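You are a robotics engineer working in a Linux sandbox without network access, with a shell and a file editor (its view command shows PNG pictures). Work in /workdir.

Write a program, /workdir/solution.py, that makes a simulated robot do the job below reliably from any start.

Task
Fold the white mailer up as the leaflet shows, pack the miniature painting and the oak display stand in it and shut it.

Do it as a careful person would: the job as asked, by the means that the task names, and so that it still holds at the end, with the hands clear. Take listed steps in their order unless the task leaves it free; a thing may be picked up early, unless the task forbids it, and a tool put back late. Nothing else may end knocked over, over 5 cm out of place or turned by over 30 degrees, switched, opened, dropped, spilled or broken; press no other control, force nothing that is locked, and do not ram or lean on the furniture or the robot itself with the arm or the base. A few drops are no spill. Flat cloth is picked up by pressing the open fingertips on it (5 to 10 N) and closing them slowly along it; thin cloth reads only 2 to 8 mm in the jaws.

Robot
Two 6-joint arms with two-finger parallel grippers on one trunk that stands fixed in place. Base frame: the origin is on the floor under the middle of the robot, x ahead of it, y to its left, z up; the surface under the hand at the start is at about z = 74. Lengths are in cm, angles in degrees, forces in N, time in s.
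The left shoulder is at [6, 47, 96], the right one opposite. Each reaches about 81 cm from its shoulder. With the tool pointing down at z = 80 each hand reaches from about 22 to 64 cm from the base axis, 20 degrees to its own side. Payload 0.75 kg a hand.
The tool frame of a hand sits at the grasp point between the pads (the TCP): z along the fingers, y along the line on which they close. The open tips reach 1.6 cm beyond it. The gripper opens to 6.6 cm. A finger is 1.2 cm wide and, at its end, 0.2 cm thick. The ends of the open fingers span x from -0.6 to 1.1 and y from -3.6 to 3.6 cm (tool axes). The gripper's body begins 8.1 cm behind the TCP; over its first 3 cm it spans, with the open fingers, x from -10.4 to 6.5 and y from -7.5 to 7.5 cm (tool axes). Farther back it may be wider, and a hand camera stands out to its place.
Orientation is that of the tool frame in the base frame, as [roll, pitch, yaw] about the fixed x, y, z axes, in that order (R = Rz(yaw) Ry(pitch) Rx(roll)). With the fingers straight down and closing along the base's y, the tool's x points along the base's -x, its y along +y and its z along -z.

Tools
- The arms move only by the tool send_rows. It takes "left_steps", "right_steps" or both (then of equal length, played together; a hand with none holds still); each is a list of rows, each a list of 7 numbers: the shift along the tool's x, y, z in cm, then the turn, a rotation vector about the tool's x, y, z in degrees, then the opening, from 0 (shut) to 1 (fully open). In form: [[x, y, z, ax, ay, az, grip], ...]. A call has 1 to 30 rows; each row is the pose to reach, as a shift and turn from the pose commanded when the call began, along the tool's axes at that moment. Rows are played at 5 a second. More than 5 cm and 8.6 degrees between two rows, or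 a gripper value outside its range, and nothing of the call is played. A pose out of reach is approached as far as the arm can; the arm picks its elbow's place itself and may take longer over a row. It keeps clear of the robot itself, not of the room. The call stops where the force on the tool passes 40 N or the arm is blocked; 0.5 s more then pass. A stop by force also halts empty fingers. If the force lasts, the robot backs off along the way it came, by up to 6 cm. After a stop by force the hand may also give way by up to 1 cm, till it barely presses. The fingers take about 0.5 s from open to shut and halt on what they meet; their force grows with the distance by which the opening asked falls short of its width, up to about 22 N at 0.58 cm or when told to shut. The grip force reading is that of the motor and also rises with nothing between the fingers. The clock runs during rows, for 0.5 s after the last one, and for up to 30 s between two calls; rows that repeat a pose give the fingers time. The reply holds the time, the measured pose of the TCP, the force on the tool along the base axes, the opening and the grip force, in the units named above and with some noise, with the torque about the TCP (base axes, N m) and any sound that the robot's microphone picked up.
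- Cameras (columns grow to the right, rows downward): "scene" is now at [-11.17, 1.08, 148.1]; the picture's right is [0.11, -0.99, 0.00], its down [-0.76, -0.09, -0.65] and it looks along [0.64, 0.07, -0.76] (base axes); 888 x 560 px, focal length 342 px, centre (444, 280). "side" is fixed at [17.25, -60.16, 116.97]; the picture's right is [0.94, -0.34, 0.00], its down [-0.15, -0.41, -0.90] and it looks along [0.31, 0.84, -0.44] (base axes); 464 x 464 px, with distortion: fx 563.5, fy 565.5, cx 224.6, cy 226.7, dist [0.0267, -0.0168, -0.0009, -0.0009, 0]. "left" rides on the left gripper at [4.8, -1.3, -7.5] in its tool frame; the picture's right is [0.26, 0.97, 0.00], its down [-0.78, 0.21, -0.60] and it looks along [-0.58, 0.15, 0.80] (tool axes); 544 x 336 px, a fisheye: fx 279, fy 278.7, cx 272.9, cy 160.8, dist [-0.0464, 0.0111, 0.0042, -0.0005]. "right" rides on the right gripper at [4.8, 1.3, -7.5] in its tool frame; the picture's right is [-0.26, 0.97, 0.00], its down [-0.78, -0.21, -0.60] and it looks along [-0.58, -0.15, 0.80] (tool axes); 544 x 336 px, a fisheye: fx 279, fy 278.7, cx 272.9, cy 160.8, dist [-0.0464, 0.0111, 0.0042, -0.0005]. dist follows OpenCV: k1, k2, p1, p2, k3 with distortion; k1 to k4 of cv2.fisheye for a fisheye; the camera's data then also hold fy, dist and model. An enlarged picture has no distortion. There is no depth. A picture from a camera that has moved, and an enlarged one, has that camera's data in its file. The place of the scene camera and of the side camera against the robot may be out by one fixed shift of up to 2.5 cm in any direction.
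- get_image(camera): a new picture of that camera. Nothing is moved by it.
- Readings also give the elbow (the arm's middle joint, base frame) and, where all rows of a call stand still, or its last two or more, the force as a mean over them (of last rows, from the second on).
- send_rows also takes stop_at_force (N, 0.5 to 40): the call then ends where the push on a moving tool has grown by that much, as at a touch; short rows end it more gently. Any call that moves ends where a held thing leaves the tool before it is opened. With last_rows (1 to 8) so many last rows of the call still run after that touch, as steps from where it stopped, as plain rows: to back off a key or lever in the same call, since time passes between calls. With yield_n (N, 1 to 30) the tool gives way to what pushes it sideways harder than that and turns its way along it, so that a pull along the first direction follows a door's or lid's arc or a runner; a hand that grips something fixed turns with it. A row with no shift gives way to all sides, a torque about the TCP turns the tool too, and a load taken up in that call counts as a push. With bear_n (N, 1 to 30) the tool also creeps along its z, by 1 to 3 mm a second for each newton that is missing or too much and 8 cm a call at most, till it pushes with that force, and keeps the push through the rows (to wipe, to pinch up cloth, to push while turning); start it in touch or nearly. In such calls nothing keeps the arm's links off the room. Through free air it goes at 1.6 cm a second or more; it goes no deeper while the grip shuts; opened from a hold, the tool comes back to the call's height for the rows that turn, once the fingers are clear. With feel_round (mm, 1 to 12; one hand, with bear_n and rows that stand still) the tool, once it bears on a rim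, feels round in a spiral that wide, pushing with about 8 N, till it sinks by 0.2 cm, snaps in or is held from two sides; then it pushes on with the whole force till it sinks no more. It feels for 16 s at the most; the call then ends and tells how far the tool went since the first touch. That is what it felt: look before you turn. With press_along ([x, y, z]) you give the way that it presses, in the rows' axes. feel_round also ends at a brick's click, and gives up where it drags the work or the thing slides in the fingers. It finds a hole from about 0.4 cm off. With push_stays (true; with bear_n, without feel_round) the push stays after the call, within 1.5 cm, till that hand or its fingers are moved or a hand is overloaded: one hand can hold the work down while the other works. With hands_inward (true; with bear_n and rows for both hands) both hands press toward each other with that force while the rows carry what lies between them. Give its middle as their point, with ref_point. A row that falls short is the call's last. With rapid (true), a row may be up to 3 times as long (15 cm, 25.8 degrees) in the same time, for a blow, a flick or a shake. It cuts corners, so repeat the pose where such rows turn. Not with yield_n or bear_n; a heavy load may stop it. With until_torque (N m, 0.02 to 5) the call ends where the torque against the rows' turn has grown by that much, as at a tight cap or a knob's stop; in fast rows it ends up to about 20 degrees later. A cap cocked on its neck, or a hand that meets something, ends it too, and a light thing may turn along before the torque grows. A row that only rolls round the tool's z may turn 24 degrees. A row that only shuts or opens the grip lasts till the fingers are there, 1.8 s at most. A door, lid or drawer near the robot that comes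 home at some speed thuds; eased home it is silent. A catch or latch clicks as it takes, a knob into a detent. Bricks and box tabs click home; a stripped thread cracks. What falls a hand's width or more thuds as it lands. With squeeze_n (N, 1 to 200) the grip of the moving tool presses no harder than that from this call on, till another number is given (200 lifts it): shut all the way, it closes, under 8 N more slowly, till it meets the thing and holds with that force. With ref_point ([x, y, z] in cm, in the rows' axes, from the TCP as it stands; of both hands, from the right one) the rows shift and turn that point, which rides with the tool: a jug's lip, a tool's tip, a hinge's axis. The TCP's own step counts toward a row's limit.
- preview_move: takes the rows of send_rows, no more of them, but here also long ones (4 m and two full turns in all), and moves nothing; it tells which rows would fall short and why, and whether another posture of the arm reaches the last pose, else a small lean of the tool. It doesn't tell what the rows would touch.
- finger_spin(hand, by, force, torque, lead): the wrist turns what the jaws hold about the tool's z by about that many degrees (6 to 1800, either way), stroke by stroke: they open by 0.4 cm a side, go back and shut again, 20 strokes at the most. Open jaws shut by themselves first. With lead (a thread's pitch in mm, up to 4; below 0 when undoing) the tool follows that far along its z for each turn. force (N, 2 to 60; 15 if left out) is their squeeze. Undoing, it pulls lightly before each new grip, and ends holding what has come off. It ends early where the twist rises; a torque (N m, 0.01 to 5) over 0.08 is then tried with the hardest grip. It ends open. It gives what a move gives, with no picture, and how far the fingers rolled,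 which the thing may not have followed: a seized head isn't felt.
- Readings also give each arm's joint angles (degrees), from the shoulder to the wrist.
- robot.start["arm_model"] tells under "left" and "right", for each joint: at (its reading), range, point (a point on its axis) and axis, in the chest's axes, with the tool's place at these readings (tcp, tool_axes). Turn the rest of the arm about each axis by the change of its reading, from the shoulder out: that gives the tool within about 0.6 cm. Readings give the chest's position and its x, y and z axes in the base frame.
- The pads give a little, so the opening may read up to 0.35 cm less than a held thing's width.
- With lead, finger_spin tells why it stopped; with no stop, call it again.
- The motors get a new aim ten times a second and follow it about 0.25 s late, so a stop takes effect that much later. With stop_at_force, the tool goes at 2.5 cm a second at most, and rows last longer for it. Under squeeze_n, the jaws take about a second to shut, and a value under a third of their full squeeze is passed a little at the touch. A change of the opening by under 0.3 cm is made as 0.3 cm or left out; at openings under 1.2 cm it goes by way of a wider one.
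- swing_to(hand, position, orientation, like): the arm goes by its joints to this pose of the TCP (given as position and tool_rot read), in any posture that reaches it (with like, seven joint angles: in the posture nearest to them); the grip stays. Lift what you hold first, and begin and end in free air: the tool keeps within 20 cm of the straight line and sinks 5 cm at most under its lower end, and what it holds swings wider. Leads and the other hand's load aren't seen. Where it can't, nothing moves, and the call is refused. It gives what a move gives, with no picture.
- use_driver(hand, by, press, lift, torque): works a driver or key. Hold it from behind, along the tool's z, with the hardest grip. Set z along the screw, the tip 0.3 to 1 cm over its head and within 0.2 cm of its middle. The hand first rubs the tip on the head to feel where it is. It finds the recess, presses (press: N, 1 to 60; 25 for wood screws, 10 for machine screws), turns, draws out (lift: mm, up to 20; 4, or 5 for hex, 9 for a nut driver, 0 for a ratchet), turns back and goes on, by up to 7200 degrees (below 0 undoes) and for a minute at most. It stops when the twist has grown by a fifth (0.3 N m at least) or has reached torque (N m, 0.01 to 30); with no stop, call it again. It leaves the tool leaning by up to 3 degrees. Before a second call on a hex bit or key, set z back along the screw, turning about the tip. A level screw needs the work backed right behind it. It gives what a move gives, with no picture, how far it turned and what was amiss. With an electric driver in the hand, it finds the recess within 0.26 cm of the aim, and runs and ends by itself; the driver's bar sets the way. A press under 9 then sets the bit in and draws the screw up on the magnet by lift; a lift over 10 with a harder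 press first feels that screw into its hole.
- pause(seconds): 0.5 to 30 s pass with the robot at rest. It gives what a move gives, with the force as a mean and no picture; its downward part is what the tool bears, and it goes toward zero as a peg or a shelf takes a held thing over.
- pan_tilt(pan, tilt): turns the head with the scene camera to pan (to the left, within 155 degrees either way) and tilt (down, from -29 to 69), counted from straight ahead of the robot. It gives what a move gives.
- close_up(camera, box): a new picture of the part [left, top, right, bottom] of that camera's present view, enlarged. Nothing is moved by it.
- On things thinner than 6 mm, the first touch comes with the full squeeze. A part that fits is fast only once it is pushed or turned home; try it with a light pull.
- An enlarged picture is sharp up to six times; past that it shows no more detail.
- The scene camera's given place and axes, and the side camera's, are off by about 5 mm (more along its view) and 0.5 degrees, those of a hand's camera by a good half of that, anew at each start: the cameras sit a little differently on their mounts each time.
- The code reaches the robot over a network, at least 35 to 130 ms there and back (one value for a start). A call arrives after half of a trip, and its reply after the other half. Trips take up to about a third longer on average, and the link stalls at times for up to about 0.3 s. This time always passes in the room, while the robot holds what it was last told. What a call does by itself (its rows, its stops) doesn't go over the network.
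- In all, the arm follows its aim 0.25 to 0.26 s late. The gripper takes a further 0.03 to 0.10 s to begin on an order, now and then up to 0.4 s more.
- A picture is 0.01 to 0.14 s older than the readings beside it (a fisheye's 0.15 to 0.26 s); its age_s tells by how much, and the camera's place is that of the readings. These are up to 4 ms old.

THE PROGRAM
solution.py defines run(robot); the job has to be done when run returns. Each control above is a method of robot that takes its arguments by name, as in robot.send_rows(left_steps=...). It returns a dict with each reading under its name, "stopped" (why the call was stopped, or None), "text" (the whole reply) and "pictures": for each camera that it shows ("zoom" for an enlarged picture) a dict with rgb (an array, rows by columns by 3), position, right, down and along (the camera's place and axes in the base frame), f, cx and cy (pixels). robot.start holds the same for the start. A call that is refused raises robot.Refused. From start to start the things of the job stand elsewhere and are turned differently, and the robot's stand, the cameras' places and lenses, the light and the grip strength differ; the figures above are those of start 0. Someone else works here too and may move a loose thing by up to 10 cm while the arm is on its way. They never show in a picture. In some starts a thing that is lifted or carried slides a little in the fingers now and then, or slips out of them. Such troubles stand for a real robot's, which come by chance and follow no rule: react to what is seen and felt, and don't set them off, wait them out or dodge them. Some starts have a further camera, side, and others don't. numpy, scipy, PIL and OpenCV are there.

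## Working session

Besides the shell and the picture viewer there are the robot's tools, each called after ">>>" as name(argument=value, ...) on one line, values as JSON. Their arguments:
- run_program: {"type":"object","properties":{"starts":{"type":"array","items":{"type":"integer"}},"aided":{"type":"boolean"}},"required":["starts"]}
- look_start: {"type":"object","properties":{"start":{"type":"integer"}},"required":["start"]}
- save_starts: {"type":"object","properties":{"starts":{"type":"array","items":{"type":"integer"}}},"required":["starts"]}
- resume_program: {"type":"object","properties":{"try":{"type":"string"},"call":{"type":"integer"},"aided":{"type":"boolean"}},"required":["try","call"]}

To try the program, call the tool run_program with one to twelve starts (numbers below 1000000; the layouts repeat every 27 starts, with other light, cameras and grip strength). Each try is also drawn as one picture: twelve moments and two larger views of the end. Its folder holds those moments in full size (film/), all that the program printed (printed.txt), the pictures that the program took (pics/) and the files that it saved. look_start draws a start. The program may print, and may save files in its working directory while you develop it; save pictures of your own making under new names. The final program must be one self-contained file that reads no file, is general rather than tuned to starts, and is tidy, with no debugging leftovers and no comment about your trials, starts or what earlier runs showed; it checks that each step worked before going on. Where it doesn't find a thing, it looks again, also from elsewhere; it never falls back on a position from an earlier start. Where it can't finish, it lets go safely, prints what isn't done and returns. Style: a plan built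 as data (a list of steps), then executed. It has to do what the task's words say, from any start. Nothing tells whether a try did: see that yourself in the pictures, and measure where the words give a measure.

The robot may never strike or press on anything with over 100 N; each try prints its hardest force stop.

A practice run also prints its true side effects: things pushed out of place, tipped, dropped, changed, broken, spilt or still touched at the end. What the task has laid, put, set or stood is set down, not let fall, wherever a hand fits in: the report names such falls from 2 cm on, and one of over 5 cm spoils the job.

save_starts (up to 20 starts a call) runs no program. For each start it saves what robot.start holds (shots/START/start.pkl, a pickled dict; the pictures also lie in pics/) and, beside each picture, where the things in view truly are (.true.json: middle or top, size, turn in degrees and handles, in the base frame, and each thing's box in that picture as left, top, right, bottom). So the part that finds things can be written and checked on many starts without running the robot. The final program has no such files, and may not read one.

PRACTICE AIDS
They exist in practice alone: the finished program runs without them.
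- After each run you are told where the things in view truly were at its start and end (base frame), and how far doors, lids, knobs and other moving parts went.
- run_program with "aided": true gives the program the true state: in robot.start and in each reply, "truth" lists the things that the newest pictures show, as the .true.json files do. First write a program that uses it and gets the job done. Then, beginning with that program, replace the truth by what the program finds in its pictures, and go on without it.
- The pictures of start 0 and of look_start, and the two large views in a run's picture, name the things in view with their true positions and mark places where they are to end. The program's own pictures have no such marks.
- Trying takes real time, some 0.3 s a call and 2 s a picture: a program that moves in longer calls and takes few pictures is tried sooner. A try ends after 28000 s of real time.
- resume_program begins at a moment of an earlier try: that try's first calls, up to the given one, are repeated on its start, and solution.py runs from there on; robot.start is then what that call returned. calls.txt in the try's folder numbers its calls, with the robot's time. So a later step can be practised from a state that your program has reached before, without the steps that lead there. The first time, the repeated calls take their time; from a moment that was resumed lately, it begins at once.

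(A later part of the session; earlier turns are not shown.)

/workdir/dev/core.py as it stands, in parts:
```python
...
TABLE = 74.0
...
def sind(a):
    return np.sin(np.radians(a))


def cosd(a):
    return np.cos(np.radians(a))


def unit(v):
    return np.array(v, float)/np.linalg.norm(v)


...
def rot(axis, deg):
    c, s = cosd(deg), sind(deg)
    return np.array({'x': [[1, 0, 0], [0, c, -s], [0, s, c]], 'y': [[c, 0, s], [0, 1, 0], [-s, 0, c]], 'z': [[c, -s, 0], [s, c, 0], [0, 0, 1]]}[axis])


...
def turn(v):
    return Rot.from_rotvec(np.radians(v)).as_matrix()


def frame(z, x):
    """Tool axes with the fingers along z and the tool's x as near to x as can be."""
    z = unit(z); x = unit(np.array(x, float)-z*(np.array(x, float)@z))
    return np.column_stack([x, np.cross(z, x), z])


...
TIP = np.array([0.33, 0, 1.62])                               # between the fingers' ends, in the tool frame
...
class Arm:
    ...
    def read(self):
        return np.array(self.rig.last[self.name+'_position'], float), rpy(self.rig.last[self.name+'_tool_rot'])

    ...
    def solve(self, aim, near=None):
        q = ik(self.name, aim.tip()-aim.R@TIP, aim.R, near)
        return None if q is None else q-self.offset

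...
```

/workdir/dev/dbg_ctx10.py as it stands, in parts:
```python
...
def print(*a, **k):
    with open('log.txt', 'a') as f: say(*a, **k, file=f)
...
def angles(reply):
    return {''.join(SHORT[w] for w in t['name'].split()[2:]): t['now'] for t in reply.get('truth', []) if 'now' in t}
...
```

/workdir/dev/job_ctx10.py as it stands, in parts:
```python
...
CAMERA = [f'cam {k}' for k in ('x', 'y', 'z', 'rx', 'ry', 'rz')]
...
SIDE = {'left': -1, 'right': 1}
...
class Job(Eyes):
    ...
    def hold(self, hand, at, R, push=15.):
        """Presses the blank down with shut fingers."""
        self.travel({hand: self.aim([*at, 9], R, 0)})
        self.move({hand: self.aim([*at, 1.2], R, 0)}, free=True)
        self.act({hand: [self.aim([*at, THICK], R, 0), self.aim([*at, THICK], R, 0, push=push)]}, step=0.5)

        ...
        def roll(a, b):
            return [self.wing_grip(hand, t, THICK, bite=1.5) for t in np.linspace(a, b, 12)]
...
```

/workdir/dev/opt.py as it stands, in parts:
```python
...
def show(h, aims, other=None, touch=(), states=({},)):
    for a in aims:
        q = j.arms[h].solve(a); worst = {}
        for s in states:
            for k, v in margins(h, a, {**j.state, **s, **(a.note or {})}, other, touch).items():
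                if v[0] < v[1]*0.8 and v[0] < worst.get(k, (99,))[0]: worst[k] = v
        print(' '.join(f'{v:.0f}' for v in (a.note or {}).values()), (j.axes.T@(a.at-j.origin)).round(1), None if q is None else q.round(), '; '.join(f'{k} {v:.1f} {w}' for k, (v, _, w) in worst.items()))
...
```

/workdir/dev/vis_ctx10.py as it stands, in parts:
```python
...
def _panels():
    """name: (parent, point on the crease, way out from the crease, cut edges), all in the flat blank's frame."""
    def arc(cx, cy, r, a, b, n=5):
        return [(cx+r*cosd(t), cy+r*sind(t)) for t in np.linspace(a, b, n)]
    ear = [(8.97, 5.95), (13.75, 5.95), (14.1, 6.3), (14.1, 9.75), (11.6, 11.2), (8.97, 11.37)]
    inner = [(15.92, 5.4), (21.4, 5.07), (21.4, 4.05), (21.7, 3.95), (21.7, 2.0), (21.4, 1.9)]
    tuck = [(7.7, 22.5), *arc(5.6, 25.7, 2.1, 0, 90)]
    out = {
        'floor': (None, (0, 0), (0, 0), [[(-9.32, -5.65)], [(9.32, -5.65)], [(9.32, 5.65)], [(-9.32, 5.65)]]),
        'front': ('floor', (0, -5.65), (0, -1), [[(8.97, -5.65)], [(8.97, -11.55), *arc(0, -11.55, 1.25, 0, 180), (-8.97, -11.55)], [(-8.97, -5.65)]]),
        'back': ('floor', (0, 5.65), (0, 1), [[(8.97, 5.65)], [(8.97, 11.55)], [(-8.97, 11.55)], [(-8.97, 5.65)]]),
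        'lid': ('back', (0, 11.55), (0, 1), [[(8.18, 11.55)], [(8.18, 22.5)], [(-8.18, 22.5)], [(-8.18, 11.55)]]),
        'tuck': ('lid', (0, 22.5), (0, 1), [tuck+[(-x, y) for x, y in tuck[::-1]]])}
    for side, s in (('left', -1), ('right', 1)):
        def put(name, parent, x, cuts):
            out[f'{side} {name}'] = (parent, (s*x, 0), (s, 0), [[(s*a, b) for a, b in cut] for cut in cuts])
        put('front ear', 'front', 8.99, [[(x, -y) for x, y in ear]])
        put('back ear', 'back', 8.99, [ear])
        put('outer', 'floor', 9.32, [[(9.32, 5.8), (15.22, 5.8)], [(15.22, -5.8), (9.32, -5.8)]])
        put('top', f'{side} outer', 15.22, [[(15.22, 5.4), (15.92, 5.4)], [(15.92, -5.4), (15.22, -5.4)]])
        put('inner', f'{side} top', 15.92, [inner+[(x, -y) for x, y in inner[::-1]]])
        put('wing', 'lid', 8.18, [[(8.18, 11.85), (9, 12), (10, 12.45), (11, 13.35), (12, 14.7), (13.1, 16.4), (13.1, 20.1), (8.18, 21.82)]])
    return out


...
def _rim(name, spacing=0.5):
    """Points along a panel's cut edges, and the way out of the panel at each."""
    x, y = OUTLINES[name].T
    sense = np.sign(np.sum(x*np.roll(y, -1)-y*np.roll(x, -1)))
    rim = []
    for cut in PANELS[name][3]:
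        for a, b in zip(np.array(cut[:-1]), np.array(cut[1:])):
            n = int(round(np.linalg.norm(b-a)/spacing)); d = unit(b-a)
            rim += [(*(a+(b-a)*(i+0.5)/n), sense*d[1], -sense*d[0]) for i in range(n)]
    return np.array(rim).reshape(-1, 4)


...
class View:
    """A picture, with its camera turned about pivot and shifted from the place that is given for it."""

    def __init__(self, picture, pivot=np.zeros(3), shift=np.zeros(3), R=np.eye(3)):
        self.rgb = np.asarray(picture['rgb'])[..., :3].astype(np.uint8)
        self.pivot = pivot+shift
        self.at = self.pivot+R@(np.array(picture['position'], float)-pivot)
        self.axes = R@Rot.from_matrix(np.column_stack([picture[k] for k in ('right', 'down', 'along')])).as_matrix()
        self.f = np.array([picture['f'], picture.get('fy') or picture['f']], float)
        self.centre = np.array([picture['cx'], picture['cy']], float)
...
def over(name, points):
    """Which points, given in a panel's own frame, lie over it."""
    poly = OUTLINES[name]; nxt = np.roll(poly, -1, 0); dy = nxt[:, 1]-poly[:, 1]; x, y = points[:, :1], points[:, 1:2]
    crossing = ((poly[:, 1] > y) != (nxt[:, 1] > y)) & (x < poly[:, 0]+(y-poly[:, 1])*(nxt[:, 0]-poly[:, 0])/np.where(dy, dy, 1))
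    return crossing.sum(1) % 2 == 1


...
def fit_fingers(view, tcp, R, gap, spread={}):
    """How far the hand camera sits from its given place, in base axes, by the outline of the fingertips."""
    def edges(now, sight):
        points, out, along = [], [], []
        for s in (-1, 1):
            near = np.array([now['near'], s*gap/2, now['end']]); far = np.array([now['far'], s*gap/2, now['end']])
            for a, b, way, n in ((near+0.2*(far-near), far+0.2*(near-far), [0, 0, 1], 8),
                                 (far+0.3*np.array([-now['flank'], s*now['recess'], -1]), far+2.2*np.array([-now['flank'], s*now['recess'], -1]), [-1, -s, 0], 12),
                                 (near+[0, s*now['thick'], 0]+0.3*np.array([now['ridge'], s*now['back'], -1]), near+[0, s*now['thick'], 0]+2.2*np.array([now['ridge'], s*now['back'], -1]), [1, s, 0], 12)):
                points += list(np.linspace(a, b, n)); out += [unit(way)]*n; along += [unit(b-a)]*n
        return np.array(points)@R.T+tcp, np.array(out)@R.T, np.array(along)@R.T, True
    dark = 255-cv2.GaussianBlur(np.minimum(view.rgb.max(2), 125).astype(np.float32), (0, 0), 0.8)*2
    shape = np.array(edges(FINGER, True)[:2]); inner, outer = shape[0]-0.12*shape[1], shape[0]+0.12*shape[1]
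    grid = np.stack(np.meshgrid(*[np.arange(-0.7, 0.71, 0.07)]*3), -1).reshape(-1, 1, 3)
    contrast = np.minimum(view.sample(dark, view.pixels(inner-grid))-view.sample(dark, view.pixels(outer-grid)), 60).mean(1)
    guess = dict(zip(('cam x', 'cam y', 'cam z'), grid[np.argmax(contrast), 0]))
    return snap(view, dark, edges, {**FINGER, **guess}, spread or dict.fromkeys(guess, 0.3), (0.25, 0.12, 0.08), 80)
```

```bash
cd /workdir; cat > dev/vis.py <<'E'

# ---------------------------------------------------------------- the mailer's shape
THICK = 0.3


def cut_panels():
    """name: (parent, point on the crease, way out from the crease, cut edges), all in the flat blank's frame."""
    def arc(cx, cy, r, a, b, n=5):
        return [(cx+r*cosd(t), cy+r*sind(t)) for t in np.linspace(a, b, n)]
    ear = [(8.97, 5.95), (13.75, 5.95), (14.1, 6.3), (14.1, 9.75), (11.6, 11.2), (8.97, 11.37)]
    inner = [(15.92, 5.4), (21.4, 5.07), (21.4, 4.05), (21.7, 3.95), (21.7, 2.0), (21.4, 1.9)]
    wing = [(8.18, 11.85), (9, 12), (10, 12.45), (11, 13.35), (12, 14.7), (13.1, 16.4), (13.1, 20.1), (8.18, 21.82)]
    tuck = [(7.7, 22.5), *arc(5.6, 25.7, 2.1, 0, 90)]
    panels = {
        'floor': (None, (0, 0), (0, 0), [[(-9.32, -5.65)], [(9.32, -5.65)], [(9.32, 5.65)], [(-9.32, 5.65)]]),
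        'front': ('floor', (0, -5.65), (0, -1),
                  [[(8.97, -5.65)], [(8.97, -11.55), *arc(0, -11.55, 1.2, 0, 180), (-8.97, -11.55)], [(-8.97, -5.65)]]),
        'back': ('floor', (0, 5.65), (0, 1), [[(8.97, 5.65)], [(8.97, 11.55)], [(-8.97, 11.55)], [(-8.97, 5.65)]]),
        'lid': ('back', (0, 11.55), (0, 1), [[(8.18, 11.55)], [(8.18, 22.5)], [(-8.18, 22.5)], [(-8.18, 11.55)]]),
        'tuck': ('lid', (0, 22.5), (0, 1), [tuck+[(-x, y) for x, y in tuck[::-1]]])}
    for side, s in SIDE.items():
        for name, parent, crease, cuts in (
                ('front ear', 'front', 8.99, [[(x, -y) for x, y in ear]]),
                ('back ear', 'back', 8.99, [ear]),
                ('outer', 'floor', 9.32, [[(9.32, 5.8), (15.22, 5.8)], [(15.22, -5.8), (9.32, -5.8)]]),
                ('top', f'{side} outer', 15.22, [[(15.22, 5.4), (15.92, 5.4)], [(15.92, -5.4), (15.22, -5.4)]]),
                ('inner', f'{side} top', 15.92, [inner+[(x, -y) for x, y in inner[::-1]]]),
                ('wing', 'lid', 8.18, [wing])):
            panels[f'{side} {name}'] = (parent, (s*crease, 0), (s, 0), [[(s*x, y) for x, y in cut] for cut in cuts])
    return panels


PANELS = cut_panels()
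OUTLINES = {name: np.array([p for cut in cuts for p in cut], float) for name, (_, _, _, cuts) in PANELS.items()}


def rim(name, spacing=0.5):
    """Points along a panel's cut edges, and the way out of the panel at each."""
    x, y = OUTLINES[name].T
    sense = np.sign(np.sum(x*np.roll(y, -1)-y*np.roll(x, -1)))
    points = []
    for cut in PANELS[name][3]:
        for a, b in zip(np.array(cut[:-1]), np.array(cut[1:])):
            n, d = int(round(np.linalg.norm(b-a)/spacing)), unit(b-a)
            points += [(*(a+(b-a)*(i+0.5)/n), sense*d[1], -sense*d[0]) for i in range(n)]
    return np.array(points).reshape(-1, 4)


def crease_line(name, spacing=0.5):
    """Points along the crease by which a panel hangs on its parent."""
    _, at, way, _ = PANELS[name]
    corners = OUTLINES[name][np.abs((OUTLINES[name]-at)@way) < 0.1]
    return np.linspace(corners.min(0), corners.max(0), int(np.ptp(corners, axis=0).max()/spacing))[1:-1]


RIMS = {name: rim(name) for name in PANELS}
CREASES = {name: crease_line(name) for name in PANELS if PANELS[name][0]}


def family(name):
    """A panel and all that hang on it."""
    return [name]+[n for child in PANELS if PANELS[child][0] == name for n in family(child)]


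def placed(state):
    """Axes and origin of every panel, for a state with x, y, yaw and the creases' angles."""
    panels = {'floor': (rot('z', state['yaw']), np.array([state['x'], state['y'], TABLE+THICK/2]))}
    for name, (parent, at, way, _) in PANELS.items():
        if parent:
            (R, p), at, a = panels[parent], np.array([*at, 0.]), state.get(name, 0.)
            K = np.array([[0, 0, -way[0]], [0, 0, -way[1]], [way[0], way[1], 0]])
            fold = np.eye(3)+sind(a)*K+(1-cosd(a))*K@K
            panels[name] = (R@fold, p+R@(at-fold@at))
    return panels


def over(name, points):
    """Which points, given in a panel's own frame, lie over it."""
    a, b, x, y = OUTLINES[name], np.roll(OUTLINES[name], -1, 0), points[:, :1], points[:, 1:2]
    dx, dy = (b-a).T
    crossing = ((a[:, 1] > y) != (b[:, 1] > y)) & (x < a[:, 0]+(y-a[:, 1])*dx/np.where(dy, dy, 1))
    return crossing.sum(1) % 2 == 1


def hidden(points, eye, panels):
    """Which points a panel hides from the eye."""
    out = np.zeros(len(points), bool)
    for name, (R, p) in panels.items():
        a, b = (eye-p)@R, (points-p)@R
        t = a[2]/(a[2]-b[:, 2]+1e-9)
        out |= over(name, a+t[:, None]*(b-a)) & (t > 0) & (t < 1) & (np.abs(b[:, 2]) > THICK)
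    return out


# ---------------------------------------------------------------- pictures
class View:
    """A picture, with its camera turned about pivot and shifted from the place that is given for it."""

    def __init__(self, picture, pivot=np.zeros(3), shift=np.zeros(3), R=np.eye(3)):
        self.rgb = np.asarray(picture['rgb'])[..., :3].astype(np.float32)
        self.pivot = pivot+shift
        self.at = self.pivot+R@(np.array(picture['position'], float)-pivot)
        self.axes = R@Rot.from_matrix(np.column_stack([picture[k] for k in ('right', 'down', 'along')])).as_matrix()
        self.f = np.array([picture['f'], picture.get('fy') or picture['f']], float)
        self.centre = np.array([picture['cx'], picture['cy']], float)
        self.fisheye = picture['dist'] if 'fish' in str(picture.get('model')) else None

    def pose(self, state):
        """The camera's place and axes, with the further errors that state may hold."""
        error = np.array([state.get(k, 0.) for k in CAMERA])
        R = turn(error[3:])
        return self.pivot+error[:3]+R@(self.at-self.pivot), R@self.axes

    def pixels(self, points, state={}):
        at, axes = self.pose(state)
        v = (np.asarray(points, float)-at)@axes
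        if self.fisheye is None:
            scale = 1/np.maximum(v[..., 2], 1e-3)
        else:
            r = np.hypot(v[..., 0], v[..., 1])+1e-9
            t = np.arctan2(r, v[..., 2])
            scale = t*(1+sum(k*t**(2*i+2) for i, k in enumerate(self.fisheye)))/r
        return v[..., :2]*scale[..., None]*self.f+self.centre

    def inside(self, px, margin=3):
        return np.all((px > margin) & (px < np.array(self.rgb.shape[1::-1])-margin), axis=-1)

    def whiteness(self):
        return cv2.GaussianBlur(self.rgb[..., [0, 2]].min(2), (0, 0), 0.8)

    def darkness(self):
        return 255-2*cv2.GaussianBlur(np.minimum(self.rgb.max(2), 125), (0, 0), 0.8)

    def colour(self):
        """How red and how blue each pixel is, against its green."""
        logs = np.log(cv2.GaussianBlur(self.rgb, (0, 0), 1.)+10)
        return logs[..., 0]-logs[..., 1], logs[..., 2]-logs[..., 1]


def sample(image, px):
    px = (px-0.5).astype(np.float32)
    return cv2.remap(image, px[..., 0], px[..., 1], cv2.INTER_LINEAR, borderMode=cv2.BORDER_REPLICATE)


@dataclass
class Shape:
    """Something in a view that is lighter in image than floor and than its surround.

    edges(state, sight) gives points on its edges and, if sight is set, the way out of it and along the edge at each, and which show."""
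    view: View
    image: np.ndarray
    floor: float
    edges: Callable

    def across(self, state, reach, n=41):
        """How the image drops along short lines across the edges."""
        view = self.view
        points, out, along, shown = self.edges(state, True)
        px = view.pixels(points, state)
        tangent = view.pixels(points+0.1*along, state)-px
        normal = tangent[:, ::-1]*[1, -1]/(np.linalg.norm(tangent, axis=1, keepdims=True)+1e-9)
        widen = np.sum((view.pixels(points+0.1*out, state)-px)*normal, 1)/0.1
        normal *= np.sign(widen)[:, None]
        scale = view.f[0]/np.linalg.norm(points-view.pose(state)[0], axis=1)
        steps = np.linspace(-1, 1, n)*np.maximum(reach*scale, 3)[:, None]
        line = px[:, None]+steps[..., None]*normal[:, None]
        gap = np.maximum(1.2, 0.03*scale)[:, None, None]*normal[:, None]
        inner, outer = (sum(sample(self.image, line+s*gap+k*tangent[:, None]) for k in (-1.5, 0, 1.5))/3 for s in (-1, 1))
        drop = (inner-outer)/(inner+20)*(inner > self.floor)
        return px, normal, scale, steps, drop, shown & view.inside(px) & (np.abs(widen) > 0.12*scale)

    def score(self, state, reach=0.22):
        *_, drop, shown = self.across(state, reach, 9)
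        return np.sum(np.minimum(drop.max(1), 0.2)[shown]-0.07)

    def snap(self, state, spread, reaches):
        """Moves the values named in spread (their likely errors) till the edges lie on those in the picture."""
        keys, sigma = list(spread), np.array(list(spread.values()), float)
        value = first = np.array([state.get(k, 0.) for k in keys])

        def at(values):
            return {**state, **dict(zip(keys, values))}

        def misses(values):
            now = at(values)
            return (np.sum((self.view.pixels(self.edges(now, False), now)-target)*normal, 1)/scale)[good]
        for reach in reaches:
            px, normal, scale, steps, drop, shown = self.across(at(value), reach)
            n = drop.shape[1]
            best = np.argmax(drop*(1-0.3*np.linspace(-1, 1, n)**2), 1)
            peak = drop[np.arange(len(px)), best]
            weight = np.clip(drop-0.7*peak[:, None], 0, None)*(np.abs(np.arange(n)-best[:, None]) <= 6)+1e-12
            good = shown & (peak > 0.12) & (best > 0) & (best < n-1)
            target = px+((weight*steps).sum(1)/weight.sum(1))[:, None]*normal
            miss, step = misses(value), np.zeros(len(keys))
            slope = np.column_stack([(misses(value+d)-miss)/0.01 for d in np.diag(sigma*0.01)])
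            for tolerance in reach*np.array([0.5, 0.3, 0.2, 0.2, 0.2]):
                w = 1/(1+((miss+slope@step)/tolerance)**2)**2/(3*tolerance)**2
                firmness = slope.T@(slope*w[:, None])+np.eye(len(keys))
                step = -np.linalg.solve(firmness, slope.T@(w*miss)+(value-first)/sigma)
            value = value+step*sigma
        hits = np.sum(np.abs(misses(value)) < 0.09)
        return Fit(at(value), np.linalg.inv(firmness)*np.outer(sigma, sigma), hits, hits/max(shown.sum(), 20))


@dataclass
class Fit:
    state: dict
    doubt: np.ndarray           # covariance of the values that were moved
    hits: int                   # edge points that were found
    share: float                # the same, as a share of those that should show


def mailer_shape(view, state, names=tuple(PANELS)):
    """The cut edges of these panels, and those of their folded creases that stand out against the background."""
    walled = [f'{side} {part}' for side in SIDE if state.get(f'{side} top', 0) > 60 for part in ('front ear', 'back ear', 'inner')]
    cut = [n for n in names if n not in walled]
    folded = [n for n in cut if n in CREASES and state.get(n, 0) > 35]
    image, lift = view.whiteness(), {}

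    def edges(now, sight):
        panels, eye = placed(now), view.pose(now)[0]
        points = np.concatenate([line[n][:, :2]@panels[n][0].T[:2]+panels[n][1] for line, some in ((RIMS, cut), (CREASES, folded)) for n in some])
        if not sight:
            return points+lift['all']
        parts = []
        for n in cut:
            R, p = panels[n]
            out = RIMS[n][:, 2:]@R.T[:2]
            parts.append((out*0+np.sign((eye-p)@R[:, 2])*R[:, 2], out, np.cross(out, R[:, 2]), np.ones(len(out), bool)))
        for n in folded:
            (parent, _, way, _), (R, p) = PANELS[n], panels[n]
            leaves = np.array([R[:, :2]@way, -panels[parent][0][:, :2]@way])
            along = np.cross(leaves[0], R[:, 2])
            out = unit(np.cross(along, p+R[:, :2]@CREASES[n][0]-eye))
            out, each = -out*np.sign(leaves[0]@out), np.ones((len(CREASES[n]), 1))
            parts.append((each*out, each*out, each*along, each[:, 0]*(leaves@out).max() < -0.08))
        face, out, along, shown = (np.concatenate(v) for v in zip(*parts))
        lift['all'] = face*THICK/2
        return points+lift['all'], out, along, shown & ~hidden(points+lift['all'], eye, panels)
    return Shape(view, image, 70, edges)


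def mailer_faces(state):
    return [OUTLINES[name]@R.T[:2]+p for name, (R, p) in placed(state).items()]


def sweep(view, state, name, angles):
    """The angle of a crease at which its panels' edges show best."""
    shape = mailer_shape(view, {**state, name: max(angles)}, family(name))
    return max(angles, key=lambda a: shape.score({**state, name: a}))


def search(view, image, faces, state, reach, yaws, grain=0.3):
    """Where within reach a thing's outline best covers the light part of image. Gives its state and a score of up to 1."""
    eye, centre = view.at, np.array([state['x'], state['y']])

    def cast(yaw):
        return [eye[:2]+(f[:, :2]-eye[:2])*(eye[2]-TABLE)/(eye[2]-f[:, 2:])-centre for f in faces({**state, 'yaw': yaw})]
    size, n = int(max(np.abs(np.concatenate(cast(yaw))).max()+2.5 for yaw in yaws)/grain), int(reach/grain)
    x, y = np.meshgrid(*(c+grain*np.arange(-size-n, size+n+1) for c in centre))
    px = view.pixels(np.stack([x, y, 0*x+TABLE], -1))
    flat, best = (sample(image, px)*view.inside(px)).astype(np.float32), (state, -1)
    for yaw in yaws:
        mask = np.zeros((2*size+1, 2*size+1), np.uint8)
        for face in cast(yaw):
            cv2.fillPoly(mask, [np.round(face/grain+size).astype(np.int32)], 1)
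        ring = cv2.dilate(mask, cv2.getStructuringElement(cv2.MORPH_ELLIPSE, (13, 13)))-mask
        _, score, _, at = cv2.minMaxLoc(cv2.matchTemplate(flat, (mask/mask.sum()-ring/ring.sum()).astype(np.float32), cv2.TM_CCORR))
        if score > best[1]:
            best = {**state, 'x': centre[0]+grain*(at[0]-n), 'y': centre[1]+grain*(at[1]-n), 'yaw': yaw}, score
    return best


def card_pixels(view):
    red, blue = view.colour()
    return np.clip((red+0.22)/0.1, 0, 1)*np.clip((0.22-red)/0.08, 0, 1)*np.clip((view.whiteness()-70)/40, 0, 1)


def fit_fingers(view, tcp, R, gap):
    """How far the hand camera sits from its given place, in base axes, by the outline of the fingertips."""
    points, out, along = [], [], []
    for s in (-1, 1):
        near, far, back = np.array([0.85, s*gap/2, TIP[2]]), np.array([-0.19, s*gap/2, TIP[2]]), np.array([0.85, s*(gap/2+0.08), TIP[2]])
        flank, ridge = np.array([-0.32, s*0.08, -1]), np.array([0.19, s*0.47, -1])
        for a, b, way, n in ((0.8*near+0.2*far, 0.8*far+0.2*near, [0, 0, 1], 8), (far+0.3*flank, far+2.2*flank, [-1, -s, 0], 12),
                             (back+0.3*ridge, back+2.2*ridge, [1, s, 0], 12)):
            points, out, along = points+list(np.linspace(a, b, n)), out+[unit(way)]*n, along+[unit(b-a)]*n
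    points, out, along = np.array(points)@R.T+tcp, np.array(out)@R.T, np.array(along)@R.T
    shape = Shape(view, view.darkness(), 80, lambda now, sight: (points, out, along, True) if sight else points)
    shifts = np.stack(np.meshgrid(*[np.arange(-0.7, 0.71, 0.07)]*3), -1).reshape(-1, 1, 3)
    inner, outer = (sample(shape.image, view.pixels(points+s*0.12*out-shifts)) for s in (-1, 1))
    guess = dict(zip(CAMERA, shifts[np.argmax(np.minimum(inner-outer, 60).mean(1)), 0]))
    return shape.snap(guess, dict.fromkeys(guess, 0.3), (0.25, 0.12, 0.08))


# ---------------------------------------------------------------- the things to be packed
@dataclass
class Thing:
    name: str
    size: tuple                 # length, width, height
    blue: float                 # its colour, as View.colour gives it
    hand: str
    parking: tuple              # a place on the table, clear of the folding
    seat: tuple                 # its place in the mailer

    def pose(self, state):
        return (np.array([state['x'], state['y'], state.get('z', TABLE+self.size[2]/2)]),
                rot('z', state['yaw'])@rot('y', state.get('pitch', 0.))@rot('x', state.get('roll', 0.)))

    def faces(self, state):
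        p, R = self.pose(state)
        square = np.array([[s, 1, 1, s, 1, -1, s, -1, -1, s, -1, 1] for s in (-1, 1)]).reshape(2, 4, 3)
        return [p+np.roll(face, k, 1)*self.size/2@R.T for k in range(3) for face in square]

    def pixels(self, view):
        red, blue = view.colour()
        return np.clip((red+0.02)/0.15, 0, 1)*np.clip((0.55-np.abs(blue-self.blue))/0.2, 0, 1)

    def shape(self, view):
        """The outline of the thing as a block."""
        axes, size, ridges = np.eye(3), np.array(self.size), []
        for k, a, b in product(range(3), (-1, 1), (-1, 1)):
            one, other = a*axes[k-1], b*axes[k-2]
            ridges += [((one+other)*size/2+t*axes[k], one, other, axes[k]) for t in np.arange(0.2-size[k]/2, size[k]/2, 0.3)]
        local, one, other, along = np.array(ridges).transpose(1, 0, 2)

        def edges(now, sight):
            p, R = self.pose(now)
            if not sight:
                return p+local@R.T
            ray = (view.pose(now)[0]-p)@R-local
            facing = [np.sum(ray*normal, 1, keepdims=True) for normal in (one, other)]
            out = one*np.abs(facing[1])+other*np.abs(facing[0])
            return p+local@R.T, out/np.linalg.norm(out, axis=1, keepdims=True)@R.T, along@R.T, (facing[0]*facing[1])[:, 0] < 0
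        return Shape(view, np.clip(100+250*view.colour()[0], 0, 170), 110, edges)
E
python3 - <<'E'
import re
s=open('/workdir/dev/core.py').read()
print(s[:400])
E
head -c 700 runs/056_start4/pics/364_zoom.json; echo; sed -n 1,5p runs/056_start4/calls.txt; grep -n "close_up" runs/056_start4/calls.txt | tail -3
```

```text
"""Folds the white mailer, packs the painting and the stand, and shuts the lid."""
import re
import warnings
from dataclasses import dataclass, field, replace

import cv2
import numpy as np
from scipy.spatial.transform import Rotation as Rot

warnings.filterwarnings('ignore', message='Gimbal lock')
HANDS = ('left', 'right')
TABLE = 74.0
UP = np.array([0, 0, 1.])


class Failed(Exception):
    """A
{"position": [-13.0, 4.93, 147.55], "right": [0.5395, -0.842, 0.0], "down": [-0.6718, -0.4304, -0.6028], "along": [0.5076, 0.3252, -0.7979], "f": 1198.7, "cx": 31.5, "cy": 201.2, "age_s": 0.097}
1 0.1 s get_image
2 0.4 s get_image
3 1.6 s send_rows
4 2.7 s send_rows
5 4.9 s send_rows
390:390 946.0 s close_up
402:402 982.6 s close_up
430:430 1038.8 s close_up
```

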